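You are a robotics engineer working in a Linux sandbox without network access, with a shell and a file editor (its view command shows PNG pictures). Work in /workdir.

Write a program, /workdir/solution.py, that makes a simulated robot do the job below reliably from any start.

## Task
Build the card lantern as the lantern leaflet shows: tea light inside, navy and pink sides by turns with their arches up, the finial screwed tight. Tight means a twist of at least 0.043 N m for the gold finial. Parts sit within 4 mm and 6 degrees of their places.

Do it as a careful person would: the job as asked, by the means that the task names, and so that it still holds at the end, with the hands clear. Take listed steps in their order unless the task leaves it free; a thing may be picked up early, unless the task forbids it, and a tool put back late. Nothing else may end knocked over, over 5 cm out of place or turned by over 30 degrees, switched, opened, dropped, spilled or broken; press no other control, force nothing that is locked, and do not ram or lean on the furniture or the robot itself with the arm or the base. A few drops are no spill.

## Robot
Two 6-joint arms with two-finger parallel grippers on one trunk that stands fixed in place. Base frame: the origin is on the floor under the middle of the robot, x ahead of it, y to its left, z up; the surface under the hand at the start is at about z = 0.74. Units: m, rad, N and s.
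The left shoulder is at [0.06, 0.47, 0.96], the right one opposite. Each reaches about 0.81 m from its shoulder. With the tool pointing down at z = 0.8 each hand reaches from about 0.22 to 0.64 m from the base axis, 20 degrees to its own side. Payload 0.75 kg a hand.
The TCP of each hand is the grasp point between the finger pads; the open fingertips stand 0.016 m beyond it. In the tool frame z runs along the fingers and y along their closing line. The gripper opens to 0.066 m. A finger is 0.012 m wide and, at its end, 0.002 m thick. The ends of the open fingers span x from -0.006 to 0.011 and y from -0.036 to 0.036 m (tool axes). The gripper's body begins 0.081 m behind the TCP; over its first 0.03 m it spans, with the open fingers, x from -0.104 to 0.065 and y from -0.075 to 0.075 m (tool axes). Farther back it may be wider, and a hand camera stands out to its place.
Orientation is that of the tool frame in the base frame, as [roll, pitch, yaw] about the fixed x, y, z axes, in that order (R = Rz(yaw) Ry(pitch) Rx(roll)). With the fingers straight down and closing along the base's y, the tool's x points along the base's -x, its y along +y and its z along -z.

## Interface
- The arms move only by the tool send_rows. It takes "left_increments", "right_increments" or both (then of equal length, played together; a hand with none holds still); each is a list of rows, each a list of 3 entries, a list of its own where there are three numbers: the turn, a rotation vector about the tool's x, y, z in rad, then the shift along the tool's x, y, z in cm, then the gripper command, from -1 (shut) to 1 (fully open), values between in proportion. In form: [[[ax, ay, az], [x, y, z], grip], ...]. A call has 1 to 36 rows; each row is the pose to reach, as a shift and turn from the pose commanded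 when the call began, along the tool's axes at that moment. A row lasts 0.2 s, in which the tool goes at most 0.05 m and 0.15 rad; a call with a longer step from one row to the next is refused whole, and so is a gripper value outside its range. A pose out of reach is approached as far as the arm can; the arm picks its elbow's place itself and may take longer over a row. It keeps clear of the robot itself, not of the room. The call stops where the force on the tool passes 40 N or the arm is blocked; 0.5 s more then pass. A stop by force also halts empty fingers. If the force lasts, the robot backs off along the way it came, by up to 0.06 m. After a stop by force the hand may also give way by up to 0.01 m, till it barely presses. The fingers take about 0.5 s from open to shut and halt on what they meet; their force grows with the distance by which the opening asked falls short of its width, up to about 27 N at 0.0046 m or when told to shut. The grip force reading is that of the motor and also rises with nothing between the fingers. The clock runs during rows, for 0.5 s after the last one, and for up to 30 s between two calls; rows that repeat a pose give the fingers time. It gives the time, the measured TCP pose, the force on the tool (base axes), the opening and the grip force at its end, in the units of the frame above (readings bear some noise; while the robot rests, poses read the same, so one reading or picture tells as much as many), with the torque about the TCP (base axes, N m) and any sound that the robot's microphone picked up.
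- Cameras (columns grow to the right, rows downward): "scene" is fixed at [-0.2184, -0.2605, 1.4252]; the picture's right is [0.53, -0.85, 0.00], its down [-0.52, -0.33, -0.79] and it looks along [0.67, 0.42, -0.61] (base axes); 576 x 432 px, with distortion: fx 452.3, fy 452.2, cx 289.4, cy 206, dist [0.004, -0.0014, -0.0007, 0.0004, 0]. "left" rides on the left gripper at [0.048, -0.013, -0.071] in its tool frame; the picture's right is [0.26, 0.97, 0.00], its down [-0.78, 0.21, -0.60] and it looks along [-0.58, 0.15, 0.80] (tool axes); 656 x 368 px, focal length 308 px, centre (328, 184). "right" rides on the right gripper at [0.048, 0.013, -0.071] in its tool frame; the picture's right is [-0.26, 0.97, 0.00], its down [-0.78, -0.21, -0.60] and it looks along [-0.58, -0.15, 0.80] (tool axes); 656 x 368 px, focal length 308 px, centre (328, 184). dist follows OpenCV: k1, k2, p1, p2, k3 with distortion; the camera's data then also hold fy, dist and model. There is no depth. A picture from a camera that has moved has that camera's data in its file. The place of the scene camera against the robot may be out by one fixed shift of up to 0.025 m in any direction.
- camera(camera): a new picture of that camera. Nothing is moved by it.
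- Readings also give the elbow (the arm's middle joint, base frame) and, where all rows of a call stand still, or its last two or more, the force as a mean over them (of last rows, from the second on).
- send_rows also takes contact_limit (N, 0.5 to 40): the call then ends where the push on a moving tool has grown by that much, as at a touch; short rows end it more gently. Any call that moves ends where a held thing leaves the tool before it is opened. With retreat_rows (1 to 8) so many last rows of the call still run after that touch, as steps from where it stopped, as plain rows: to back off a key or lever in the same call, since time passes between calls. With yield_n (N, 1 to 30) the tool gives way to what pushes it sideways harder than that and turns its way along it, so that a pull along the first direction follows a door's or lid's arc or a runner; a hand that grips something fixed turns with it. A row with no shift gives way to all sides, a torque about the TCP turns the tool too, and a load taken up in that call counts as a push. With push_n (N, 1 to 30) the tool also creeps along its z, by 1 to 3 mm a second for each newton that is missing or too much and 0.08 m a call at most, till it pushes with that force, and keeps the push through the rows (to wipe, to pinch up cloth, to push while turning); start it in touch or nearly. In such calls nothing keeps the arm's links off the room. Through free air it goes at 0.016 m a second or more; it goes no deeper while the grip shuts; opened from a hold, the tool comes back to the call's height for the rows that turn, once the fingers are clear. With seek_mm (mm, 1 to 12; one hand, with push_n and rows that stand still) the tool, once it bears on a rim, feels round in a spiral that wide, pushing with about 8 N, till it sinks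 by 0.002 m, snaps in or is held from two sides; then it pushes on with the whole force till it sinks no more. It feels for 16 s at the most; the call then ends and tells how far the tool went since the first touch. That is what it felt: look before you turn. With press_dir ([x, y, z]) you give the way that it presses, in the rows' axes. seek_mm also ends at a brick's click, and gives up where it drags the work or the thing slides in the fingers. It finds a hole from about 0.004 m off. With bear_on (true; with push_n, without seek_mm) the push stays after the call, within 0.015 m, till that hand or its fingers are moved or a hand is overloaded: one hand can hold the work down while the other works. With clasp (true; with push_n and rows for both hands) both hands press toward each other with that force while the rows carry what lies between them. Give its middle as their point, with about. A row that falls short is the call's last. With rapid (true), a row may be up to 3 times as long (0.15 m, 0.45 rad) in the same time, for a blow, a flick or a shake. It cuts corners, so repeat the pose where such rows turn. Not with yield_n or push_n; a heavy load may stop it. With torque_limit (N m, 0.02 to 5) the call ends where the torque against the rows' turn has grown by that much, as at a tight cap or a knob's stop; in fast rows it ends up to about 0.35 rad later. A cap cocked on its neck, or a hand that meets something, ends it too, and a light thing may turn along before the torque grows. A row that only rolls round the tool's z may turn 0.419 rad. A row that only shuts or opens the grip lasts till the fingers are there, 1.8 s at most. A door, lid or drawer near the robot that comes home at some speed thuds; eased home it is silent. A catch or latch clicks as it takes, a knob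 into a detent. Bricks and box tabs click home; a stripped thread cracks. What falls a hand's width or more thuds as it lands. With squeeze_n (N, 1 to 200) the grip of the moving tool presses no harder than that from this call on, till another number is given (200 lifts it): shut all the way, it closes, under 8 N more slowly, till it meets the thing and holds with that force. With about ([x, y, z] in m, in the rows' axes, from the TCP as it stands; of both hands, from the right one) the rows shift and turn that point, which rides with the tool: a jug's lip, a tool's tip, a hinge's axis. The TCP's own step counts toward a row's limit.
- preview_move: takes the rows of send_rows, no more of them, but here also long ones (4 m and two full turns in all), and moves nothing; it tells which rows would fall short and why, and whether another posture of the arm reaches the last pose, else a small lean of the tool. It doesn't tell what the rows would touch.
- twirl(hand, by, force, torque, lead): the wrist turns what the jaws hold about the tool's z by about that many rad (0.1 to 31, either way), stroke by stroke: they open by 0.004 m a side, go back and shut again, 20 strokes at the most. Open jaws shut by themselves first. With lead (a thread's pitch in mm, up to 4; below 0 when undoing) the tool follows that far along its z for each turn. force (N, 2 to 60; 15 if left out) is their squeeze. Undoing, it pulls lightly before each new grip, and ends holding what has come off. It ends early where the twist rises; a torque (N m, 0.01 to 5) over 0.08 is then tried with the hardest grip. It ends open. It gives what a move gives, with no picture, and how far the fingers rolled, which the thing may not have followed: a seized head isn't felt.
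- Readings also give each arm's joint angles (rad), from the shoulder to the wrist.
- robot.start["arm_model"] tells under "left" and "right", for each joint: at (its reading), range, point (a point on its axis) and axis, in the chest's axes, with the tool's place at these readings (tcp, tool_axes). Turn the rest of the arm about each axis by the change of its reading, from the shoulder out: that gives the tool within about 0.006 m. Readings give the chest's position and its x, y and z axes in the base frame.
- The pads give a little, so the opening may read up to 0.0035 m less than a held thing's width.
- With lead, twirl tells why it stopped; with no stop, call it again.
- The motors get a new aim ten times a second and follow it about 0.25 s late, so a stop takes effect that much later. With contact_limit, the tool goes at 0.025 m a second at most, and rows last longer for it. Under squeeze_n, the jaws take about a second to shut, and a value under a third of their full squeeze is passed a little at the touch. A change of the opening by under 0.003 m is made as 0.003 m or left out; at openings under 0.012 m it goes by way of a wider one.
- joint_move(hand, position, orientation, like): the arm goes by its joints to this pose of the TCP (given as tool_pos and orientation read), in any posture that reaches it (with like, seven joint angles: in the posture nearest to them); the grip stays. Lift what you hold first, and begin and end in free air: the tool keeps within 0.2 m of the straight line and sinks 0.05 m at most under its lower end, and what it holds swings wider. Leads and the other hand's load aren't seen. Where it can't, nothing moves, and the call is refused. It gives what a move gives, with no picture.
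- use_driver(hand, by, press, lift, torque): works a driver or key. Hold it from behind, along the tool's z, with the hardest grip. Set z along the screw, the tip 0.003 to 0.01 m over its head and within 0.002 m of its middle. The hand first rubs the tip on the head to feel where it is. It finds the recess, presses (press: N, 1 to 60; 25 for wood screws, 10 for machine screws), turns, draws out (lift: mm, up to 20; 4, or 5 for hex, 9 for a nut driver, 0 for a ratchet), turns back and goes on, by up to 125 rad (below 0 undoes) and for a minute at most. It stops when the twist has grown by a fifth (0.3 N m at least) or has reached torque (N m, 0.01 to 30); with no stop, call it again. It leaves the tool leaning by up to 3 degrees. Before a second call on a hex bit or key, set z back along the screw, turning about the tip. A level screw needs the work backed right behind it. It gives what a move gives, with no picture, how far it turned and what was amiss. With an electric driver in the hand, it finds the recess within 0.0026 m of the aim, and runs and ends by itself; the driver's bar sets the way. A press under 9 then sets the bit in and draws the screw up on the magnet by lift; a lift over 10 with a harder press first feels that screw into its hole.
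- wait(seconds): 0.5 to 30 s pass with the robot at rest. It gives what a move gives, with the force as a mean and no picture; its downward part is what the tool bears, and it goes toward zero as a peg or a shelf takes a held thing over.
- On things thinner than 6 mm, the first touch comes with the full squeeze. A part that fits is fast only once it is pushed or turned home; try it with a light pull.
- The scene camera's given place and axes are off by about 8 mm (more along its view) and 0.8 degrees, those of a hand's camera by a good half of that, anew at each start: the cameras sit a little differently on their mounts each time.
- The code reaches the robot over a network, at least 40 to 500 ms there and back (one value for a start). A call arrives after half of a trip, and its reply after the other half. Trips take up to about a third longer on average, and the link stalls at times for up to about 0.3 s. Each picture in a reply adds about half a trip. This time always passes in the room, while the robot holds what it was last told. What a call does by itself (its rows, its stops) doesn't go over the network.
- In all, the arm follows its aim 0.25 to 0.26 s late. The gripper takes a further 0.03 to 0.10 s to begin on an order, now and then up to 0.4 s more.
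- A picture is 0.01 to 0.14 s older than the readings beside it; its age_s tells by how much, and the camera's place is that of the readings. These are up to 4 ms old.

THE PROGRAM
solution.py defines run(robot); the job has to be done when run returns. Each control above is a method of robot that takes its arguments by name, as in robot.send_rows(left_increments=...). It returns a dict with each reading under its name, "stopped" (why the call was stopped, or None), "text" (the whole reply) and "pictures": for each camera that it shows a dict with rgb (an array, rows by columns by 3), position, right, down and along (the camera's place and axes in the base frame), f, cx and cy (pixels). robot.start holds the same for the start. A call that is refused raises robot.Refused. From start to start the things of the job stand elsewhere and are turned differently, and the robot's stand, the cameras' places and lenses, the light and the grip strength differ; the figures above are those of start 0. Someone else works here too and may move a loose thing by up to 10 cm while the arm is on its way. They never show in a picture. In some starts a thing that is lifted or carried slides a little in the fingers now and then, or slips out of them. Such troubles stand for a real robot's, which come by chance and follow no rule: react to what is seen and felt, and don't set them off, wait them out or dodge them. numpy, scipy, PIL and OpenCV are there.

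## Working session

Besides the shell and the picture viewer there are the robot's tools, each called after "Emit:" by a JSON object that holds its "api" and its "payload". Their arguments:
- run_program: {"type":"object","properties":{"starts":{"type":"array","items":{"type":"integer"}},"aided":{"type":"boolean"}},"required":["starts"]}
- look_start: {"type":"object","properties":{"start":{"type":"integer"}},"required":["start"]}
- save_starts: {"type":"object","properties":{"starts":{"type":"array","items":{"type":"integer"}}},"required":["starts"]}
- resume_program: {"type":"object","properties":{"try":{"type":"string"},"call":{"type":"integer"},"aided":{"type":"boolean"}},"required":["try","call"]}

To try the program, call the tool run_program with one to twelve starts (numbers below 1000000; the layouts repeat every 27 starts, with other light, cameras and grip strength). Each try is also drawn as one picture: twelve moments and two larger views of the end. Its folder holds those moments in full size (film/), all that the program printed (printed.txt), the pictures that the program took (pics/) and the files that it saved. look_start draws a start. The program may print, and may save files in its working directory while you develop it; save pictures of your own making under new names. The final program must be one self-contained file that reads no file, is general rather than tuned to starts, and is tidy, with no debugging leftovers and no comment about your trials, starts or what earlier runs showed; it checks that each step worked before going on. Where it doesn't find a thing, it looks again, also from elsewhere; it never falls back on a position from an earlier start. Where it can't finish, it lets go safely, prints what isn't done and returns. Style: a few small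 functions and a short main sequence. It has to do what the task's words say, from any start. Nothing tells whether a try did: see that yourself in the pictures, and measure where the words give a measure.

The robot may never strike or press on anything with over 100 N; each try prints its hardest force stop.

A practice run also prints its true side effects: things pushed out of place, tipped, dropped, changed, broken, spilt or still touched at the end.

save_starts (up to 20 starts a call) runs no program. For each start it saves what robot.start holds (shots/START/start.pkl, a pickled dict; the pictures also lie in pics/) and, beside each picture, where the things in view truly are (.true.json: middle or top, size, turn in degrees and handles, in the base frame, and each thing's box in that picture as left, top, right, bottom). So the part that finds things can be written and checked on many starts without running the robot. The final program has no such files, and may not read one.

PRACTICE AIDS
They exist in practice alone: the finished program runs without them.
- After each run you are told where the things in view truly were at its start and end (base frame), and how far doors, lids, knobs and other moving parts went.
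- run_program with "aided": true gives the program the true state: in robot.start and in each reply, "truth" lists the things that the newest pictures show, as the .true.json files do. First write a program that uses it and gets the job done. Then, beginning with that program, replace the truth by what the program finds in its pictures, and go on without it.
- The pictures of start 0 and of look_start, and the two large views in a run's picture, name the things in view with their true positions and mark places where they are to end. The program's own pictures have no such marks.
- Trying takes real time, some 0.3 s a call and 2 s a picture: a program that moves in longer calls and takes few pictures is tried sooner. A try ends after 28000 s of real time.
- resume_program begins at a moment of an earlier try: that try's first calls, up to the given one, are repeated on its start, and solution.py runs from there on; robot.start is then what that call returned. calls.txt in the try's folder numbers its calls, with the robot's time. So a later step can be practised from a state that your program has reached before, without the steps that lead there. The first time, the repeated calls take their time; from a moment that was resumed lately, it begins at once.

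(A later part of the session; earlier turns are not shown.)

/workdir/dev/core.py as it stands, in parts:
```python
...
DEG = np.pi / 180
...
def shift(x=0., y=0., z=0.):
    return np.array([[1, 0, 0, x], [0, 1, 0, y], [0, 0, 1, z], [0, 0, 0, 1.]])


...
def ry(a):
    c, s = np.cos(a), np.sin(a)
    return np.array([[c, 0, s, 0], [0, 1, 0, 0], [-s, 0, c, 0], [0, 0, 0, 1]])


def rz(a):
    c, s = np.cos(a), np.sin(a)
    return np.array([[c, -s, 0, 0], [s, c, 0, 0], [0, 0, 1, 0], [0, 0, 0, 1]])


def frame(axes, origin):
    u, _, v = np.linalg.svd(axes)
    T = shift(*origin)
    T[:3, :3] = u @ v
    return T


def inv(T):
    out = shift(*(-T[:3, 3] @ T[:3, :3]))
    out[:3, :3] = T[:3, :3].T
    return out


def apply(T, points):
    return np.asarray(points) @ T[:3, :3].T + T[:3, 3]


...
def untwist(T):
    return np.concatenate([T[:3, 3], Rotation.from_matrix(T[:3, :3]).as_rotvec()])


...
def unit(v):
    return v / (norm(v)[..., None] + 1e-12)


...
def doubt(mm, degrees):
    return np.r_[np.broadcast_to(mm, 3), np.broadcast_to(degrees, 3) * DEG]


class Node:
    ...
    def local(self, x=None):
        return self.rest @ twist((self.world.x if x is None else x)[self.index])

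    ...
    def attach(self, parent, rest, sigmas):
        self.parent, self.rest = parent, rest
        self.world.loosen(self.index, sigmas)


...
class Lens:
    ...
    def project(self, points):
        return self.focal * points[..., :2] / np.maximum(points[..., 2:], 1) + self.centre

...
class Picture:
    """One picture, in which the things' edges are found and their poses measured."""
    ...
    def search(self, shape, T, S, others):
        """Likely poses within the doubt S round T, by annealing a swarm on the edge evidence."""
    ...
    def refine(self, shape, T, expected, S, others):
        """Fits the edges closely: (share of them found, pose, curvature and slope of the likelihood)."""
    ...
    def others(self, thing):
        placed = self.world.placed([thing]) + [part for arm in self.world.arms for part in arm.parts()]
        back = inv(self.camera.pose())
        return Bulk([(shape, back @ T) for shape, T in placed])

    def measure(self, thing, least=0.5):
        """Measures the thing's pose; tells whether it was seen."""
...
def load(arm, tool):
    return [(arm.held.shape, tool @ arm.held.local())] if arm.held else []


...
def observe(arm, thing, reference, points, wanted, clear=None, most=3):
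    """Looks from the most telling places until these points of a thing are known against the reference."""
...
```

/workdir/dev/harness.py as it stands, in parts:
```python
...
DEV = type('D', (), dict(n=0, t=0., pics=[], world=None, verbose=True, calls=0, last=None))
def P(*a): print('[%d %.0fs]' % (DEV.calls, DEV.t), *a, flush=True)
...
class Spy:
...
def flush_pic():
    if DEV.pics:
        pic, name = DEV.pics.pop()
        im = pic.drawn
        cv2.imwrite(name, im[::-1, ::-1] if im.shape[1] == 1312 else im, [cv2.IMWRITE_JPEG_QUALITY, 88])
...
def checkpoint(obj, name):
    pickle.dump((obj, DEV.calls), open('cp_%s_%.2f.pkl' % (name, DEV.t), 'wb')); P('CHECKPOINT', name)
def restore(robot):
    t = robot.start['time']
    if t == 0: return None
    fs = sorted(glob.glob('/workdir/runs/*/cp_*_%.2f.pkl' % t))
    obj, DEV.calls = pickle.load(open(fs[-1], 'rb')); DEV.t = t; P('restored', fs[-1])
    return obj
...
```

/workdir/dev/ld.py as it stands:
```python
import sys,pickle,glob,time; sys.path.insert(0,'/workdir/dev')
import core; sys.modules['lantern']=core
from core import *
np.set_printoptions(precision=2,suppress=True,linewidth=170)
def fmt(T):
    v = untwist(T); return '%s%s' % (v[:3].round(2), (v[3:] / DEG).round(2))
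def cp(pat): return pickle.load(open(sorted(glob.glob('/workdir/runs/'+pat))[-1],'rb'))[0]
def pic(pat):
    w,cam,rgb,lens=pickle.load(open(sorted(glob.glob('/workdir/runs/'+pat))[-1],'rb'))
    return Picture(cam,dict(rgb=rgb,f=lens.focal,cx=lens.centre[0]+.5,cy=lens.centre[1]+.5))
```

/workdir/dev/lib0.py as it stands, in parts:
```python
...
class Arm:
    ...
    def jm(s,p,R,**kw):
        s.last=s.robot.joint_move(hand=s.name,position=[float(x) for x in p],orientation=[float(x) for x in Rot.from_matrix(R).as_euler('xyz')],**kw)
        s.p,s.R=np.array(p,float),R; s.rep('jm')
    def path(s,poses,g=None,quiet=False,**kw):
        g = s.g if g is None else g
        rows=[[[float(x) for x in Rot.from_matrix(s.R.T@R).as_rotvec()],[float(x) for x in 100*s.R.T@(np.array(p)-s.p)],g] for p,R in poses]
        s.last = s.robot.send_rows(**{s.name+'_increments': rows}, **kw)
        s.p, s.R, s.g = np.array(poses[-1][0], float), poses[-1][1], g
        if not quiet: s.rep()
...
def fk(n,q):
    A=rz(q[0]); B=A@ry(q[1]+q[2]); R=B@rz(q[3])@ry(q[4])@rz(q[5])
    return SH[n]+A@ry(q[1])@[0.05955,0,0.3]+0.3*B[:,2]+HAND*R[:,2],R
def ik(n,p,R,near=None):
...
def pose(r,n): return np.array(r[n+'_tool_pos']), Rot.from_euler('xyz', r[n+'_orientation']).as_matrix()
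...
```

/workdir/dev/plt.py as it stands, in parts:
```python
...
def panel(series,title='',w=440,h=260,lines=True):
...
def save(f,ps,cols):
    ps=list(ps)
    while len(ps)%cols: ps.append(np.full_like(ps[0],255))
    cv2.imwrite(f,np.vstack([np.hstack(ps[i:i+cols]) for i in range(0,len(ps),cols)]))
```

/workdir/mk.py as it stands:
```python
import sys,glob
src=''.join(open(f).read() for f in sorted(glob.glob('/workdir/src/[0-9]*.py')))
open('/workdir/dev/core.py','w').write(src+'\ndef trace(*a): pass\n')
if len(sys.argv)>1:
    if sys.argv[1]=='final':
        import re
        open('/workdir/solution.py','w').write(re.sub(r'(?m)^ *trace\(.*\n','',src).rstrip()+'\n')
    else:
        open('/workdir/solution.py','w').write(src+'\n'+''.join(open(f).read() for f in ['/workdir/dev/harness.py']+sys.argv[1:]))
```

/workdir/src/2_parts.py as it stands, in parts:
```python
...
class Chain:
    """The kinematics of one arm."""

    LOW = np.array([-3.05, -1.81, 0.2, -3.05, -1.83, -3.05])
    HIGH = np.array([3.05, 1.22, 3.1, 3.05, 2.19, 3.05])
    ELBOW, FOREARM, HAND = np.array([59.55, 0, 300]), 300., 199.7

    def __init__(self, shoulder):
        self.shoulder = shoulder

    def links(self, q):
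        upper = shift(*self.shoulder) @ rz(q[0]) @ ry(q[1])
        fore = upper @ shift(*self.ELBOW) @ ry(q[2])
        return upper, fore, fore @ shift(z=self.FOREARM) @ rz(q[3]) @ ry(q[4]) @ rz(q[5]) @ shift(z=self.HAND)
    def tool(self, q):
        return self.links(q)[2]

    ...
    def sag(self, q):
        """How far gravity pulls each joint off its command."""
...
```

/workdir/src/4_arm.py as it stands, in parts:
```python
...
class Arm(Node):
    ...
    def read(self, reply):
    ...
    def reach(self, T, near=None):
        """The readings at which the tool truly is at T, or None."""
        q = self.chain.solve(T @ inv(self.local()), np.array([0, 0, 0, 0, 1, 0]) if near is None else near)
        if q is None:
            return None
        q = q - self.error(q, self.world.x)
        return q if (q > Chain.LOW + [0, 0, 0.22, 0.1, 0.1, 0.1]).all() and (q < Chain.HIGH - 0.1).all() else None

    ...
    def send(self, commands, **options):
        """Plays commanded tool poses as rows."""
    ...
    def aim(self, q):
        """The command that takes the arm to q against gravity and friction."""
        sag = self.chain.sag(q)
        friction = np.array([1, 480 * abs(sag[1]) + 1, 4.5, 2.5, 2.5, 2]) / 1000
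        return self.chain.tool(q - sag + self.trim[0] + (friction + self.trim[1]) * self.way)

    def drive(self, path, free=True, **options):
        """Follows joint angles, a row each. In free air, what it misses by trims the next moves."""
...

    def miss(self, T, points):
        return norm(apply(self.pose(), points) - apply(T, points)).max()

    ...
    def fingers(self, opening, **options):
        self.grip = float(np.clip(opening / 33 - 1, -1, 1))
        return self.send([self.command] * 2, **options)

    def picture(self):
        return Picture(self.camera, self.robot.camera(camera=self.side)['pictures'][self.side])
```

```bash
cd /workdir; cat > solution.py <<'E'
import sys; sys.path.insert(0,'/workdir/dev')
from lib0 import *
def run(robot):
    log=[]
    a=Arm(robot,'left'); n='left'
    def go(qs,tag,**kw):
        a.path([fk(n,q) for q in qs],quiet=True,**kw); log.append((tag,qs[-1].copy(),{k:v for k,v in a.last.items() if k not in('pictures','text')},len(qs)))
    band=np.array([2.5,16,7,4,4,3])*1e-3; rng=np.random.default_rng(1)
    for q0 in (np.array([-0.71,0.75,0.8,-0.32,0.9,0.46]),np.array([-0.71,0.4,1.5,-0.32,0.7,0.46])):
        a.jm(*fk(n,q0)); q=q0
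        for k in range(90):
            tgt=q0+band*rng.uniform(-2.2,2.2,6) if k%3==0 else q+band*rng.uniform(-0.5,0.5,6)
            m=(1,1,1,5,5,5)[k%6]
            go([q+(tgt-q)*(i+1)/m for i in range(m)],'r'); q=tgt
    pickle.dump(log,open('log.pkl','wb'))
E
cat > dev/a12.py <<'E'
import sys,glob; sys.path.insert(0,'dev')
from lib0 import *; import plt
np.set_printoptions(precision=2,suppress=True,linewidth=150)
log=pickle.load(open(sorted(glob.glob('runs/*/log.pkl'))[-1],'rb')); n='left'; ps=[]
for B in (log[:90],log[90:]):
    C=np.array([l[1] for l in B]); Q=np.array([ik(n,*pose(l[2],n),l[1]) for l in B]); m=np.array([l[3] for l in B])[1:]
    x=(C[1:]-Q[:-1])*1e3; y=(Q[1:]-Q[:-1])*1e3
    for j in range(6): ps.append(plt.panel([(x[m==k,j],y[m==k,j]) for k in (1,5)],f'j{j} dq vs c-q',w=500,h=260,lines=False))
plt.save('dev/a.png',ps,3)
E
```

```text
(no output)
```

Emit:
{"api": "run_program", "payload": {"starts": [0]}}

```text
start 0: the program ran to its end; ended at 217 s after 182 calls; force stops 0; side effects: none; picture: runs/015_start0/film.png
truly, at the start (base frame, m): grooved post middle [0.518, 0.171, 0.81], turned -60.0 degrees; grooved post middle [0.518, 0.223, 0.81], turned -60.0 degrees; grooved post middle [0.518, 0.275, 0.81], turned -60.0 degrees; grooved post middle [0.576, 0.171, 0.81], turned -60.0 degrees; grooved post middle [0.576, 0.223, 0.81], turned -60.0 degrees; grooved post middle [0.576, 0.275, 0.81], turned -60.0 degrees; navy star side middle [0.514, -0.12, 0.8], turned -90.0 degrees; pink flower side middle [0.514, -0.196, 0.8], turned -90.0 degrees; navy star side middle [0.514, -0.272, 0.8], turned -90.0 degrees; pink flower side middle [0.58, -0.12, 0.8], turned -90.0 degrees; navy star side middle [0.58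, -0.196, 0.8], turned -90.0 degrees; pink flower side middle [0.58, -0.272, 0.8], turned -90.0 degrees; battery tea light middle [0.365, 0.052, 0.768], turned -90.0 degrees; crown ring middle [0.385, 0.215, 0.762], turned -90.0 degrees; lantern roof middle [0.347, -0.183, 0.78], turned 177.0 degrees; gold finial middle [0.394, -0.042, 0.761], turned 132.0 degrees
truly, at the end (base frame, m): grooved post middle [0.518, 0.171, 0.81], turned -60.0 degrees; grooved post middle [0.518, 0.223, 0.81], turned -60.0 degrees; grooved post middle [0.518, 0.275, 0.81], turned -60.0 degrees; grooved post middle [0.576, 0.171, 0.81], turned -60.0 degrees; grooved post middle [0.576, 0.223, 0.81], turned -60.0 degrees; grooved post middle [0.576, 0.275, 0.81], turned -60.0 degrees; navy star side middle [0.514, -0.12, 0.8], turned -90.0 degrees; pink flower side middle [0.514, -0.196, 0.8], turned -90.0 degrees; navy star side middle [0.514, -0.272, 0.8], turned -90.0 degrees; pink flower side middle [0.58, -0.12, 0.8], turned -90.0 degrees; navy star side middle [0.58, -0.196, 0.8], turned -90.0 degrees; pink flower side middle [0.58, -0.272, 0.8], turned -90.0 degrees; battery tea light middle [0.365, 0.052, 0.768], turned -90.0 degrees; crown ring middle [0.385, 0.215, 0.762], turned -90.0 degrees; lantern roof middle [0.347, -0.183, 0.78], turned 177.0 degrees; gold finial middle [0.394, -0.042, 0.761], turned 132.0 degrees
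jm left t 2.4 cmd [ 0.54   -0.0074  0.9992] err mm [ -4.    0.2 -14. ] deg [ 1.34  0.96 -0.33] F [-13.9, 11.6, -2.6] 
jm left t 110.8 cmd [0.4588 0.0739 0.9511] err mm [ -1.5   0.2 -19.2] deg [ 1.51  1.71 -0.19] F [10.9, -9.7, -1.2]
```

```bash
cd /workdir; python dev/a12.py
```

```text
(no output)
```

View /workdir/dev/a.png

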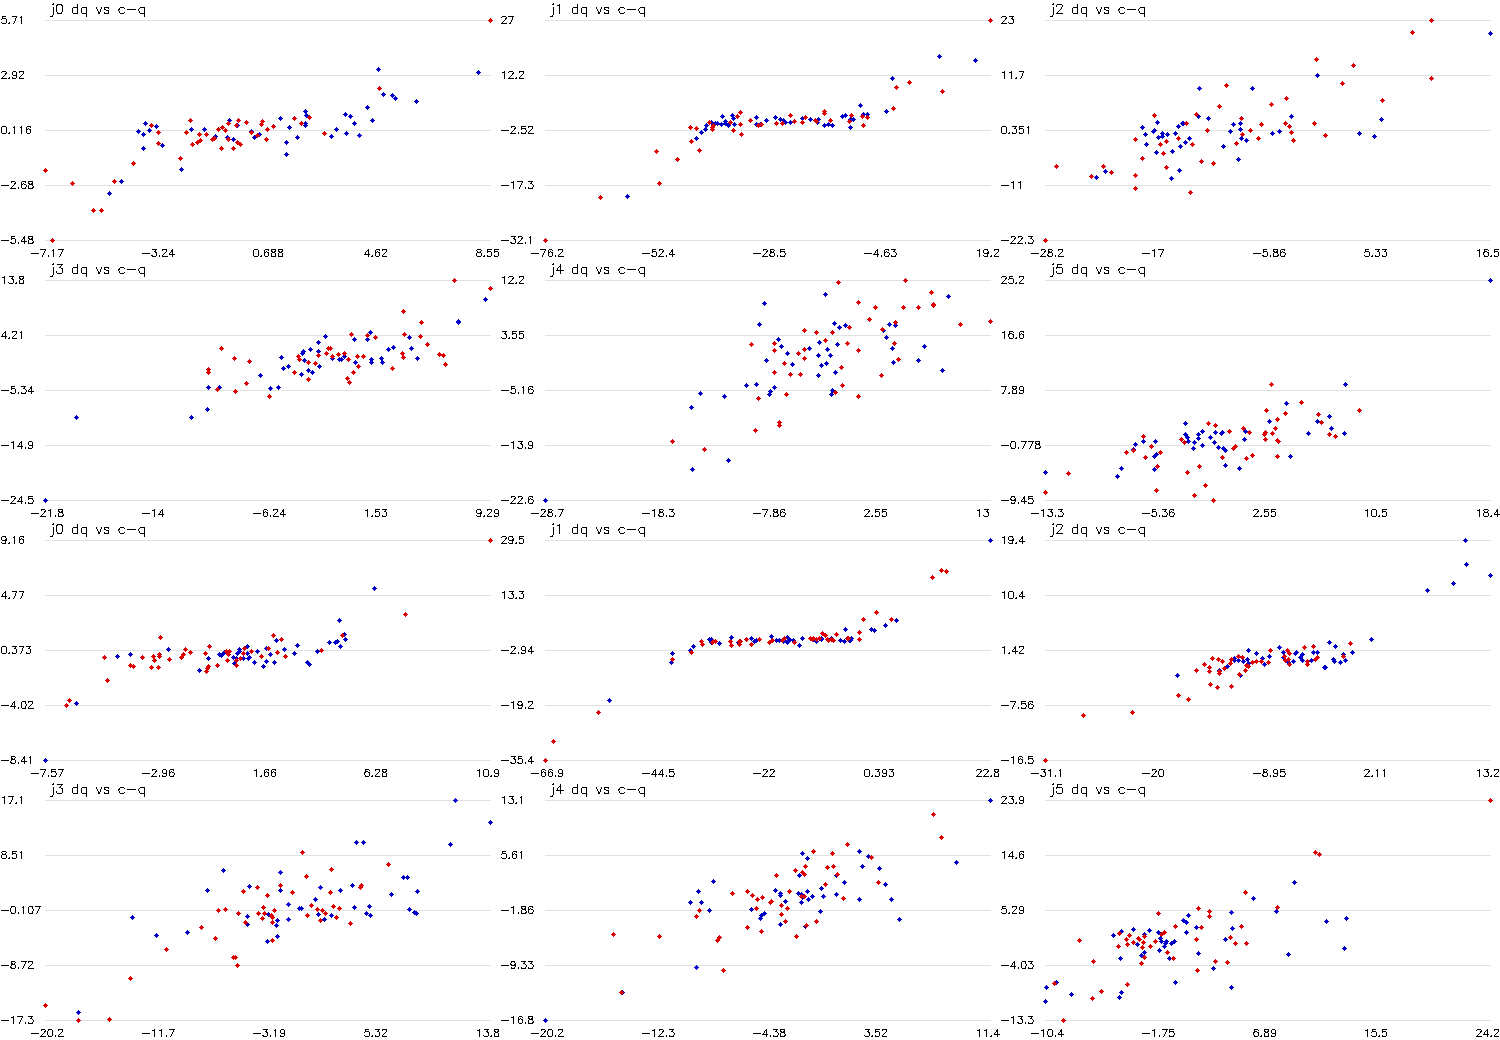

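```bash
cd /workdir; python - <<'E'
s=open('src/4_arm.py').read()
s=s.replace("np.array([1, 480 * abs(sag[1]) + 1, 4.5, 2.5, 2.5, 2]) / 1000","np.array([2.5, 8 + 340 * abs(sag[1]), 6, 3, 2.5, 3]) / 1000")
s=s.replace("    def miss(self","""    def give(self, q, point, way=(0, 0, -1)):
        \"\"\"The joint motion, per mm, with which a point of the hand yields to a force or exerts it.\"\"\"
        J = np.array([apply(self.chain.tool(q + d), point) - apply(self.chain.tool(q), point) for d in 1e-5 * np.eye(6)])
        levers = J @ way / 1e-5
        return Chain.SOFTNESS * levers / (Chain.SOFTNESS @ levers ** 2)

    def miss(self""")
open('src/4_arm.py','w').write(s)
s=open('src/2_parts.py').read()
s=s.replace("    ELBOW, FOREARM","    SOFTNESS = np.array([7, 7, 4, 30, 9, 50])\n    ELBOW, FOREARM")
open('src/2_parts.py','w').write(s)
E
cat > dev/e2.py <<'E'
def run(robot):
    robot=Spy(robot); w,goal=restore(robot)
    L,R=w.arms; L.robot=R.robot=robot; board=w.things[0]; post=L.held
    for a in w.arms: a.way,a.trim=np.ones(6),np.zeros((2,6))
    def off(): return untwist(inv(board.pose()@shift(*goal[:3,3]))@post.pose()@inv(frame(goal[:3,:3],[0,0,0])))/doubt(1,1)
    foot=lambda tag='': P(tag,'foot',off(),'F',DEV.last['left_contact_force'],L.opening)
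    at=lambda h,dx=0,dy=0: board.pose()@shift(dx,dy,h)@goal@inv(post.local())
    try:
        L.go(at(24),4); bias=np.zeros(2)
        for k in range(30):
            q=L.reach(at(14,*bias),L.q); g=L.give(q,post.local()[:3,3])
            if k==0: P(g*1000)
            L.drive([q+s*g for s in(-9,-9,-7,-5,-4)],k<3); o0=off()[:3]
            L.drive([q+s*g for s in(-3,-2,-1,0,1,2,3,4,5)],False); o1=off()
            P(k,bias,o0,o1,'IN' if o1[2]<12.5 else '')
            if o1[2]>12.5: bias-=0.4*o1[:2]
            else: L.go(at(19),3,free=False)
        L.go(at(20),3); p=R.picture(); p.measure(board); p.measure(post); foot()
        for k in range(10):
            q=L.reach(at(14,*bias),L.q); g=L.give(q,post.local()[:3,3])
            L.drive([q+s*g for s in(-9,-9,-7,-5,-4,-3,-2,-1,0,1,2,3,4,5)],False); o1=off()
            if o1[2]<12.5: break
        L.go(at(0),1.5,free=False); foot('down')
        for s in(5,10,20,30):
            q=L.reach(at(0),L.q); g=L.give(q,post.local()[:3,3]); r=L.drive([q+s*g]*3,False); foot('press %d'%s)
        L.drive([L.q.copy()]*2,False); L.send([L.chain.tool(L.q-L.chain.sag(L.q))]); foot('relax')
        checkpoint((w,goal),'in')
        L.fingers(34); L.go(L.pose()@shift(z=-40),4)
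        post.attach(board,goal,doubt([.5,.5,3],2)); L.held=None
        p=R.picture(); p.measure(board); p.measure(post); foot()
        observe(R,post,board,[[0,0,121]],0.05,most=2); foot()
    finally: flush_pic()
E
python mk.py dev/e0.py dev/e2.py
```

```text
(no output)
```

Emit:
{"api": "resume_program", "payload": {"try": "011_start0", "call": 48}}

```text
start 0: the program ran to its end; ended at 322 s after 89 calls; force stops 0; side effects: none; picture: runs/016_start0/film.png
truly, at the start (base frame, m): grooved post middle [0.518, 0.171, 0.81], turned -60.0 degrees; grooved post middle [0.518, 0.223, 0.81], turned -60.0 degrees; grooved post middle [0.518, 0.275, 0.81], turned -60.0 degrees; grooved post middle [0.576, 0.171, 0.81], turned -60.0 degrees; grooved post middle [0.576, 0.223, 0.81], turned -60.0 degrees; grooved post middle [0.576, 0.275, 0.81], turned -60.0 degrees; navy star side middle [0.514, -0.12, 0.8], turned -90.0 degrees; pink flower side middle [0.514, -0.196, 0.8], turned -90.0 degrees; navy star side middle [0.514, -0.272, 0.8], turned -90.0 degrees; pink flower side middle [0.58, -0.12, 0.8], turned -90.0 degrees; navy star side middle [0.58, -0.196, 0.8], turned -90.0 degrees; pink flower side middle [0.58, -0.272, 0.8], turned -90.0 degrees; battery tea light middle [0.365, 0.052, 0.768], turned -90.0 degrees; crown ring middle [0.385, 0.215, 0.762], turned -90.0 degrees; lantern roof middle [0.347, -0.183, 0.78], turned 177.0 degrees; gold finial middle [0.394, -0.042, 0.761], turned 132.0 degrees
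truly, at the end (base frame, m): grooved post middle [0.511, 0.03, 0.773], turned -132.0 degrees; grooved post middle [0.518, 0.223, 0.81], turned -60.0 degrees; grooved post middle [0.518, 0.275, 0.81], turned -60.0 degrees; grooved post middle [0.576, 0.171, 0.81], turned -60.0 degrees; grooved post middle [0.576, 0.223, 0.81], turned -60.0 degrees; grooved post middle [0.576, 0.275, 0.81], turned -60.0 degrees; navy star side middle [0.513, -0.12, 0.8], turned -90.0 degrees; pink flower side middle [0.513, -0.196, 0.8], turned -90.0 degrees; navy star side middle [0.513, -0.272, 0.8], turned -90.0 degrees; pink flower side middle [0.579, -0.12, 0.8], turned -90.0 degrees; navy star side middle [0.579, -0.196, 0.8], turned -90.0 degrees; pink flower side middle [0.579, -0.272, 0.8], turned -90.0 degrees; battery tea light middle [0.365, 0.052, 0.768], turned -90.0 degrees; crown ring middle [0.385, 0.215, 0.762], turned -90.0 degrees; lantern roof middle [0.347, -0.183, 0.78], turned 177.0 degrees; gold finial middle [0.394, -0.042, 0.761], turned 132.0 degrees
-2.32 -1.46 13.52  0.09  0.29 -0.23] 
[93 222s] 20 [ 0.86 -0.01] [ 0.39 -0.01 14.22] [ 0.67 -0.05 13.22 -0.05  0.2   0.05] 
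[95 226s] 21 [0.59 0.01] [ 0.69  0.08 13.26] [ 0.23  0.43 13.22  0.04  0.05 -0.11] 
[97 230s] 22 [ 0.5  -0.17] [ 0.62  0.12 15.12] [ 0.85  0.21 13.46 -0.05  0.15  0.48] 
[99 234s] 23 [ 0.16 -0.25] [ 0.45 -0.2  13.39] [ 1.09  0.28 13.46  0.11 -0.08  0.17] 
[101 238s] 24 [-0.27 -0.36] [-0.96 -0.74 13.32] [-1.73 -0.28 13.32 -0.11  0.07 -0.08] 
[103 242s] 25 [ 0.42 -0.25] [ 0.79 -2.32 18.72] [-1.78 -0.38 13.41  0.11  0.26 -0.09] 
[105 246s] 26 [ 1.13 -0.1 ] [ 2.26 -0.79 17.91] [ 1.42  0.28 13.23  0.01  0.08  0.27] 
[107 250s] 27 [ 0.56 -0.21] [-0.52  1.   13.48] [ 0.    0.58 13.41  0.09  0.29  0.18] 
[109 254s] 28 [ 0.56 -0.44] [ 0.56 -2.3  14.69] [-0.54 -0.21 13.11 -0.06  0.2   0.16] 
[111 258s] 29 [ 0.78 -0.36] [-0.71 -0.07 13.3 ] [-0.25  0.17 13.13  0.11  0.03  0.1 ] 
[113 259s]   fit right board share 0.38 m3 [-0.23  0.35 -0.4 ][0.04 0.04 0.13]
[113 259s]   fit right post0 share 0.79 m5 [1.12 0.23 1.01][-0.03 -0.28  0.04]
[113 259s]  foot [-1.1   1.5  20.68  0.42  0.1   0.13] F [13.9, -11.5, -4.6] 13.0
[124 296s] down foot [ 2.02 -5.45 13.24 -1.17 -0.62 -0.01] F [-1.8, 1.0, 9.9] 13.0
[125 297s] press 5 foot [ 2.47 -5.96 13.09 -1.31 -0.77  0.41] F [-3.5, 3.1, 12.2] 13.0
[126 298s] press 10 foot [ 2.58 -5.88 13.08 -1.23 -0.88  0.22] F [9.1, -7.7, 14.6] 13.0
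[127 299s] press 20 foot [ 2.4  -5.85 12.94 -1.32 -0.72  0.09] F [-3.1, 2.4, 18.5] 13.0
[128 300s] press 30 foot [ 2.14 -5.05 12.03 -1.22 -0.66  0.09] F [6.1, -5.2, 21.2] 13.2
[130 302s] relax foot [ 1.55 -4.94 12.29 -1.64 -0.53  0.11] F [15.0, -14.1, -0.1] 13.0
[130 302s] CHECKPOINT in
[133 306s]   fit right board share 0.61 m29 [-0.45  1.55 -0.79][-0.09 -0.13  0.1 ]
[133 306s]   fit right post0 share 0.50 m7 [-0.   -0.   -2.32][-0.49 -5.14  0.06]
[133 306s]  foot [ 0.  0.  0.  0. -0.  0.] F [15.7, -13.8, -3.7] 34.0
[133 306s]   spread post0 6.72
[133 306s]   route right 3 [ 0.49  0.75  1.07  0.63  1.09 -1.27]
[135 319s]   fit right board share 0.73 m27 [-2.8   1.55  0.27][-0.13  0.17  0.47]
[135 319s]   fit right post0 share 0.37 m3 [ 0.14 -0.12  3.09][2.2 0.9 1.1]
[135 319s]   spread post0 6.72
[135 319s]   route right 1 [ 0.53  0.85  0.71  0.56  1.29 -1.09]
[137 322s]   fit right board share 0.44 m5 [-0.87  0.72  0.49][0.05 0.1  0.08]
[137 322s]   fit right post0 share 0.40 m9 [-0.2   0.2  -7.85][1.47 1.79 1.7 ]
[137 322s]  foot [ 0.  0.  0.  0. -0.  0.] F [8.1, -5.8, -2.9] 34.0
```

```bash
cd /workdir; head -28 runs/016_start0/printed.txt | cut -c1-150
```

```text
[48 135s] restored /workdir/runs/011_start0/cp_ready_135.30.pkl
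[49 136s] [0.   1.17 0.39 0.34 0.22 0.03]
[51 140s] 0 [0. 0.] [ 0.19 -2.19 17.35] [-0.62  0.62 12.64  0.12  0.14 -0.16] 
[53 144s] 1 [ 0.25 -0.25] [ 3.03 -2.11 18.17] [-2.3   2.01  9.72  0.62  0.45 -0.43] IN
[56 150s] 2 [ 0.25 -0.25] [ 3.5  -2.45 21.67] [-0.15  0.82 14.03  0.14  0.2   0.11] 
[58 153s] 3 [ 0.31 -0.58] [ 0.9  -1.67 17.88] [ 1.47  0.62 14.02 -0.1   0.05  0.21] 
[60 157s] 4 [-0.28 -0.83] [ 0.91  0.71 14.04] [-0.1  -0.44 13.93  0.04 -0.18 -0.11] 
[62 162s] 5 [-0.24 -0.65] [-0.25 -3.15 17.71] [-1.5  -1.82 13.92 -0.14  0.09  0.06] 
[64 166s] 6 [0.36 0.08] [ 0.72 -1.76 15.41] [-0.57 -0.28 13.9  -0.11  0.27  0.2 ] 
[66 169s] 7 [0.59 0.19] [ 0.34 -0.86 15.49] [ 0.17 -0.12 13.92 -0.04  0.15  0.3 ] 
[68 173s] 8 [0.52 0.23] [ 0.06 -0.15 13.99] [ 1.22 -0.28 13.7  -0.26 -0.03  0.2 ] 
[70 177s] 9 [0.04 0.35] [ 1.04  0.09 13.71] [-2.94  2.08  7.88  0.56  0.53 -0.22] IN
[73 183s] 10 [0.04 0.35] [-1.14  0.45 13.96] [-0.14  0.97 13.87  0.04  0.26  0.16] 
[75 186s] 11 [ 0.1  -0.04] [ 1.05  1.01 14.78] [ 1.54  1.34 13.81  0.06 -0.01  0.38] 
[77 190s] 12 [-0.52 -0.58] [ 0.4   1.87 13.96] [-2.11 -0.51 13.76  0.14  0.21 -0.17] 
[79 195s] 13 [ 0.33 -0.37] [ 0.67 -2.09 17.15] [-0.57 -1.17 13.85 -0.16  0.14  0.04] 
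[81 199s] 14 [0.55 0.09] [ 2.06 -1.   18.34] [-0.27  1.16 13.54  0.04  0.27  0.04] 
[83 203s] 15 [ 0.66 -0.37] [ 1.41 -0.09 16.15] [ 0.32  1.03 13.73  0.09  0.29  0.06] 
[85 206s] 16 [ 0.53 -0.78] [ 1.03 -3.6  16.08] [-0.88 -1.52 13.54 -0.03  0.16 -0.03] 
[87 210s] 17 [ 0.89 -0.17] [ 1.47  0.8  15.42] [ 1.69  0.77 13.66 -0.01  0.12  0.35] 
[89 214s] 18 [ 0.21 -0.48] [ 0.86  0.16 13.83] [ 0.68  0.3  13.76  0.11 -0.07 -0.01] 
[91 218s] 19 [-0.06 -0.6 ] [ 0.18 -1.55 13.97] [-2.32 -1.46 13.52  0.09  0.29 -0.23] 
[93 222s] 20 [ 0.86 -0.01] [ 0.39 -0.01 14.22] [ 0.67 -0.05 13.22 -0.05  0.2   0.05] 
[95 226s] 21 [0.59 0.01] [ 0.69  0.08 13.26] [ 0.23  0.43 13.22  0.04  0.05 -0.11] 
[97 230s] 22 [ 0.5  -0.17] [ 0.62  0.12 15.12] [ 0.85  0.21 13.46 -0.05  0.15  0.48] 
[99 234s] 23 [ 0.16 -0.25] [ 0.45 -0.2  13.39] [ 1.09  0.28 13.46  0.11 -0.08  0.17] 
[101 238s] 24 [-0.27 -0.36] [-0.96 -0.74 13.32] [-1.73 -0.28 13.32 -0.11  0.07 -0.08] 
[103 242s] 25 [ 0.42 -0.25] [ 0.79 -2.32 18.72] [-1.78 -0.38 13.41  0.11  0.26 -0.09] 
```

```bash
cd /workdir; cat > dev/e2.py <<'E'
def run(robot):
    robot=Spy(robot); w,goal=restore(robot)
    L,R=w.arms; L.robot=R.robot=robot; board=w.things[0]; post=L.held
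    for a in w.arms: a.way,a.trim=np.ones(6),np.zeros((2,6))
    at=lambda h,dx=0,dy=0: board.pose()@shift(dx,dy,h)@goal@inv(post.local())
    log=[]; rng=np.random.default_rng(0)
    L.go(at(30),4); q0=L.q.copy()
    for k in range(20):
        s=rng.choice([-1,1],6); d=np.array([8,6,10,15,12,15])*1e-3
        L.drive([q0-s*d,q0-s*d,q0-s*d/2,q0],False)
        log.append((s,L.q.copy(),R.q.copy(),robot.camera(camera='left')['pictures']['left'],robot.camera(camera='right')['pictures']['right']))
    pickle.dump((w,log),open('log.pkl','wb'))
E
python mk.py dev/e0.py dev/e2.py
cat > dev/t3.py <<'E'
from ld import *
w,log=pickle.load(open(sorted(glob.glob('/workdir/runs/*/log.pkl'))[-1],'rb')); L,R=w.arms; board=w.things[0]; post=L.held
def free(p,t):
    T=inv(p.camera.pose())@t.pose(); S=np.diag(doubt(2,1)**2); o=p.others(t)
    f=max([p.refine(t.shape,s,T,S*9,o) for s in p.search(t.shape,T,S,o)],key=lambda f:f[0]); return f[1],f[0]
rows=[]
for s,ql,qr,pl,pr in log:
    L.q,R.q=ql,qr; a=Picture(L.camera,pl); b=Picture(R.camera,pr)
    Tb,sh=free(a,board); tool=board.pose()@inv(Tb)@inv(L.camera.local())
    dq=(L.reach(tool,ql)-ql)*1e3; foot=apply(tool@post.local(),[0,0,0])-apply(post.pose(),[0,0,0])
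    T2,s2=free(b,board); T3,s3=free(b,post); f2=apply(board.pose()@inv(T2)@T3,[0,0,0])-apply(post.pose(),[0,0,0])
    rb=untwist(inv(inv(R.camera.pose())@board.pose())@T2)
    rows.append(np.r_[s,dq,foot,f2,rb[:3]]); print(s,dq.round(1),foot,'obs',f2,'Rboard',rb[:3],'%.2f %.2f %.2f'%(sh,s2,s3))
r=np.array(rows); print('half diff',[(r[r[:,j]>0,6+j].mean()-r[r[:,j]<0,6+j].mean()).round(2)/2 for j in range(6)]); print(r[:,6:].std(0))
E
```

```text
(no output)
```

Emit:
{"api": "resume_program", "payload": {"try": "011_start0", "call": 48}}

```text
start 0: the program ran to its end; ended at 168 s after 61 calls; force stops 0; side effects: ln post0 is still touched; picture: runs/017_start0/film.png
truly, at the start (base frame, m): grooved post middle [0.518, 0.171, 0.81], turned -60.0 degrees; grooved post middle [0.518, 0.223, 0.81], turned -60.0 degrees; grooved post middle [0.518, 0.275, 0.81], turned -60.0 degrees; grooved post middle [0.576, 0.171, 0.81], turned -60.0 degrees; grooved post middle [0.576, 0.223, 0.81], turned -60.0 degrees; grooved post middle [0.576, 0.275, 0.81], turned -60.0 degrees; navy star side middle [0.514, -0.12, 0.8], turned -90.0 degrees; pink flower side middle [0.514, -0.196, 0.8], turned -90.0 degrees; navy star side middle [0.514, -0.272, 0.8], turned -90.0 degrees; pink flower side middle [0.58, -0.12, 0.8], turned -90.0 degrees; navy star side middle [0.58, -0.196, 0.8], turned -90.0 degrees; pink flower side middle [0.58, -0.272, 0.8], turned -90.0 degrees; battery tea light middle [0.365, 0.052, 0.768], turned -90.0 degrees; crown ring middle [0.385, 0.215, 0.762], turned -90.0 degrees; lantern roof middle [0.347, -0.183, 0.78], turned 177.0 degrees; gold finial middle [0.394, -0.042, 0.761], turned 132.0 degrees
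truly, at the end (base frame, m): grooved post middle [0.547, -0.014, 0.837], turned -150.0 degrees; grooved post middle [0.518, 0.223, 0.81], turned -60.0 degrees; grooved post middle [0.518, 0.275, 0.81], turned -60.0 degrees; grooved post middle [0.576, 0.171, 0.81], turned -60.0 degrees; grooved post middle [0.576, 0.223, 0.81], turned -60.0 degrees; grooved post middle [0.576, 0.275, 0.81], turned -60.0 degrees; navy star side middle [0.514, -0.12, 0.8], turned -90.0 degrees; pink flower side middle [0.514, -0.196, 0.8], turned -90.0 degrees; navy star side middle [0.514, -0.272, 0.8], turned -90.0 degrees; pink flower side middle [0.58, -0.12, 0.8], turned -90.0 degrees; navy star side middle [0.58, -0.196, 0.8], turned -90.0 degrees; pink flower side middle [0.58, -0.272, 0.8], turned -90.0 degrees; battery tea light middle [0.365, 0.052, 0.768], turned -90.0 degrees; crown ring middle [0.385, 0.215, 0.762], turned -90.0 degrees; lantern roof middle [0.347, -0.183, 0.78], turned 177.0 degrees; gold finial middle [0.394, -0.042, 0.761], turned 132.0 degrees
[48 135s] restored /workdir/runs/011_start0/cp_ready_135.30.pkl
```

```bash
cd /workdir; python dev/t3.py
```

```text
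Traceback (most recent call last):
  File "/workdir/dev/t3.py", line 9, in <module>
    Tb,sh=free(a,board); tool=board.pose()@inv(Tb)@inv(L.camera.local())
          ~~~~^^^^^^^^^
  File "/workdir/dev/t3.py", line 5, in free
    f=max([p.refine(t.shape,s,T,S*9,o) for s in p.search(t.shape,T,S,o)],key=lambda f:f[0]); return f[1],f[0]
ValueError: max() iterable argument is empty
```

```bash
cd /workdir; ls runs/017_start0/pics | head -5; python - <<'E'
import cv2,glob,numpy as np
fs=sorted(glob.glob('/workdir/runs/017_start0/pics/*.png'))
print(fs[:6])
fs=[f for f in fs if 'scene' not in f][-2:]
cv2.imwrite('/workdir/dev/a.png',np.hstack([cv2.imread(f)[::-1,::-1] for f in fs]))
E
```

```text
071_left.json
071_left.png
072_right.json
072_right.png
074_left.json
['/workdir/runs/017_start0/pics/071_left.png', '/workdir/runs/017_start0/pics/072_right.png', '/workdir/runs/017_start0/pics/074_left.png', '/workdir/runs/017_start0/pics/075_right.png', '/workdir/runs/017_start0/pics/078_left.png', '/workdir/runs/017_start0/pics/079_right.png']
```

View /workdir/dev/a.png

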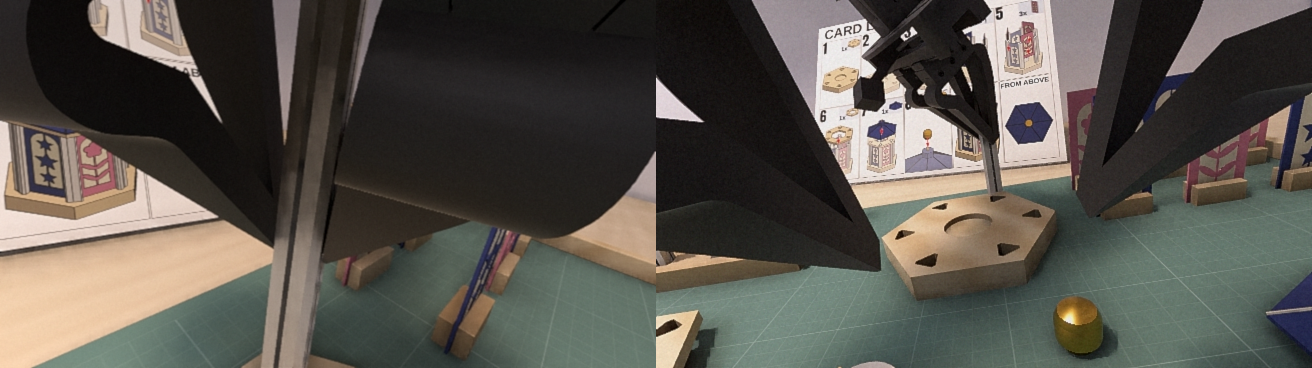

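```bash
cd /workdir; cat > dev/t3.py <<'E'
from ld import *
w,log=pickle.load(open(sorted(glob.glob('/workdir/runs/*/log.pkl'))[-1],'rb')); L,R=w.arms; board=w.things[0]; post=L.held
def free(p,t,S):
    T=inv(p.camera.pose())@t.pose(); o=p.others(t)
    f=max([p.refine(t.shape,s,T,S,o) for s in p.search(t.shape,T,S,o)],key=lambda f:f[0]); return f[1],f[0]
rows=[]; g0=None
for s,ql,qr,pl,pr in log:
    L.q,R.q=ql,qr; b=Picture(R.camera,pr)
    g=cv2.cvtColor(pl['rgb'],cv2.COLOR_RGB2GRAY); cam=inv(board.pose())@L.camera.pose()
    if g0 is None:
        g0=g; m=np.zeros_like(g); m[5:110,60:320]=255; pts=cv2.goodFeaturesToTrack(g,40,0.02,6,mask=m); ray=np.c_[(pts[:,0]-[327.5,183.5])/308,np.ones(len(pts))]@cam[:3,:3].T; X=cam[:3,3]+ray*((8-cam[2,3])/ray[:,2:])
    p1,st,_=cv2.calcOpticalFlowPyrLK(g0,g,pts,None,winSize=(21,21)); res=np.median(p1[:,0]-b.lens.project(apply(inv(cam),X)),0)/308*1e3
    T2,s2=free(b,board,np.diag(doubt(2,1)**2)); T3,s3=free(b,post,np.diag(doubt(1,.1)**2)); f2=(apply(board.pose()@inv(T2)@T3,[0,0,0])-apply(post.pose(),[0,0,0]))@R.camera.pose()[:3,:3]
    rb=untwist(inv(inv(R.camera.pose())@board.pose())@T2)
    rows.append(np.r_[s,res,f2,rb[:3]]); print(s,'own mrad',res.round(1),'obs(cam axes)',f2,'Rboard',rb[:3],'%.2f %.2f'%(s2,s3))
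r=np.array(rows); A=np.c_[r[:,:6],np.ones(len(r))]; c=np.linalg.lstsq(A,r[:,6:],rcond=None)[0]; print(c); print(r[:,6:].std(0),(r[:,6:]-A@c).std(0))
E
python dev/t3.py
```

```text
[ 1  1  1 -1 -1 -1] own mrad [-0. -0.] obs(cam axes) [ 0.24  0.02 -0.26] Rboard [ 0.25  0.25 -0.08] 0.92 0.85
[-1 -1 -1  1  1  1] own mrad [2.9 1.6] obs(cam axes) [-0.17  0.24 -1.41] Rboard [ 0.19  0.23 -0.05] 0.91 0.83
[1 1 1 1 1 1] own mrad [1.2 1.7] obs(cam axes) [ 0.01  0.13 -0.25] Rboard [ 0.17  0.2  -0.06] 0.91 0.81
[ 1  1 -1  1  1 -1] own mrad [0.8 0.6] obs(cam axes) [ 0.34  0.52 -1.51] Rboard [ 0.2   0.18 -0.08] 0.90 0.84
[-1  1  1 -1  1  1] own mrad [3.2 1.5] obs(cam axes) [-0.24 -0.01 -0.95] Rboard [ 0.16  0.46 -0.08] 0.90 0.86
[ 1 -1 -1  1 -1  1] own mrad [2.9 1.7] obs(cam axes) [-0.11  0.78  1.97] Rboard [-0.24  0.66  0.02] 0.91 0.90
[-1 -1 -1 -1 -1 -1] own mrad [ 3.1 -1.5] obs(cam axes) [-0.46  0.21  1.04] Rboard [-0.24  0.62  0.03] 0.91 0.87
[-1 -1 -1  1  1  1] own mrad [3.2 0.3] obs(cam axes) [-0.1   0.08 -0.02] Rboard [0.04 0.68 0.47] 0.90 0.87
[-1  1  1 -1 -1  1] own mrad [1.6 1.3] obs(cam axes) [ 0.07 -0.93  1.89] Rboard [0.11 0.65 0.44] 0.90 0.88
[ 1  1 -1  1  1  1] own mrad [2.8 1.4] obs(cam axes) [-0.18 -0.01  1.56] Rboard [0.06 0.65 0.47] 0.91 0.85
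[ 1  1  1 -1  1 -1] own mrad [1.3 0.2] obs(cam axes) [0.07 0.1  1.84] Rboard [0.03 0.59 0.4 ] 0.91 0.87
[ 1  1  1  1 -1 -1] own mrad [0.1 4.4] obs(cam axes) [-0.07 -0.84  0.15] Rboard [0.04 0.59 0.4 ] 0.91 0.86
[-1 -1  1  1 -1  1] own mrad [2.6 1.2] obs(cam axes) [-0.64  0.3  -0.  ] Rboard [0.19 0.57 0.16] 0.90 0.88
[ 1 -1  1  1 -1 -1] own mrad [1.8 2. ] obs(cam axes) [-0.04  0.03 -0.82] Rboard [0.25 0.56 0.04] 0.91 0.86
[ 1  1  1 -1  1 -1] own mrad [1.4 0.3] obs(cam axes) [-0.18 -1.17  1.21] Rboard [0.27 0.62 0.06] 0.90 0.86
[-1  1 -1 -1  1  1] own mrad [3.5 1. ] obs(cam axes) [ 0.01  0.52 -1.83] Rboard [0.26 0.6  0.1 ] 0.90 0.87
[-1 -1 -1  1 -1  1] own mrad [ 0.9 -0.4] obs(cam axes) [-0.14  1.   -2.77] Rboard [0.29 0.59 0.03] 0.92 0.86
[-1 -1  1  1 -1 -1] own mrad [3.8 0.2] obs(cam axes) [-0.23  0.38 -2.81] Rboard [0.24 0.57 0.08] 0.91 0.86
[ 1 -1  1 -1  1 -1] own mrad [3.8 1.6] obs(cam axes) [ 0.07  0.08 -0.8 ] Rboard [0.23 0.55 0.02] 0.91 0.86
[ 1  1  1 -1  1 -1] own mrad [2.4 3.3] obs(cam axes) [ 0.32 -0.56 -1.72] Rboard [0.19 0.51 0.08] 0.92 0.84
[[-0.26  0.38  0.08  0.03  0.98 -0.06  0.01 -0.02]
 [-0.82  0.19  0.08 -0.2  -0.03  0.02 -0.05  0.06]
 [ 0.04  0.56 -0.04 -0.23 -0.17  0.08 -0.01  0.  ]
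 [-0.34  0.43 -0.02  0.04 -0.69  0.05 -0.06  0.03]
 [ 0.57  0.1   0.02 -0.01 -0.51  0.06 -0.04 -0.02]
 [ 0.16  0.3  -0.04  0.06  0.77 -0.03  0.03  0.02]
 [ 2.24  0.89 -0.08  0.1  -0.22  0.11  0.53  0.12]]
[1.16 1.25 0.23 0.54 1.46 0.15 0.16 0.19] [0.73 0.98 0.17 0.39 1.19 0.12 0.14 0.18]
```

```bash
cd /workdir; cat > dev/e2.py <<'E'
def run(robot):
    robot=Spy(robot); w,goal=restore(robot)
    L,R=w.arms; L.robot=R.robot=robot; board=w.things[0]; post=L.held
    for a in w.arms: a.way,a.trim=np.ones(6),np.zeros((2,6))
    c=unit(inv(post.local())[:3,3]*[1,1,0]); a=round(np.arctan2(c[1],c[0])/(60*DEG))*60*DEG; F=rz(a); P(c,a/DEG)
    def off(): return untwist(inv(board.pose()@goal@F)@post.pose()@F)/doubt(1,1)
    foot=lambda tag='': P(tag,'foot',off(),'F',DEV.last['left_contact_force'],L.opening)
    at=lambda h,u=0,v=0,t=0: board.pose()@goal@F@shift(u,v,h)@ry(t*DEG)@inv(F)@inv(post.local())
    def rows(spec):
        out=[]
        for h,u,v,t,s in spec:
            q=L.reach(at(h,u,v,t),L.q); out.append(q+s*L.give(q,post.local()[:3,3]))
        return out
    try:
        L.go(at(24),4)
        for k in range(14):
            v0=(0,1,-1,0,1.5,-1.5,0)[k%7]; tl=4 if k<7 else 6
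            L.go(at(23,-3,v0,tl),4); L.go(at(19,-3,v0,tl),2); o0=off()[:3]
            L.drive(rows([(h,-3,v0,tl,0) for h in(17,15.5)]+[(14,-3,v0,tl,s) for s in(0,2,4)]),False); o1=off()[:3]
            L.drive(rows([(14,u,v0+1.2*np.sin(i*1.2),tl,4) for i,u in enumerate(np.linspace(-3,5,14))]),False); o2=off()[:3]
            L.drive(rows([(14-8*f,3*(1-f),v0+0.7*np.sin(f*12),tl*(1-f),3) for f in np.linspace(0,1,8)]),False); o3=off()
            P(k,v0,o0,o1,o2,o3,'IN' if o3[2]<11 else '')
            if k==13 and o3[2]<11: break
            L.go(at(22),3,free=False)
            if k==6: p=R.picture(); p.measure(board); p.measure(post); foot()
        else: return
        L.go(at(0),1.5,free=False); foot('down')
        for s in(5,10,20,30):
            q=L.reach(at(0),L.q); g=L.give(q,post.local()[:3,3]); r=L.drive([q+s*g]*3,False); foot('press %d'%s)
        L.way*=0; L.drive([L.q.copy()]*2,False); L.way+=1; foot('relax')
        checkpoint((w,goal),'in')
        L.fingers(34); L.go(L.pose()@shift(z=-40),4)
        post.attach(board,goal,doubt([.5,.5,3],2)); L.held=None
        p=R.picture(); p.measure(board); p.measure(post); foot()
        observe(R,post,board,[[0,0,121]],0.05,most=2); foot()
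    finally: flush_pic()
E
python mk.py dev/e0.py dev/e2.py
```

```text
(no output)
```

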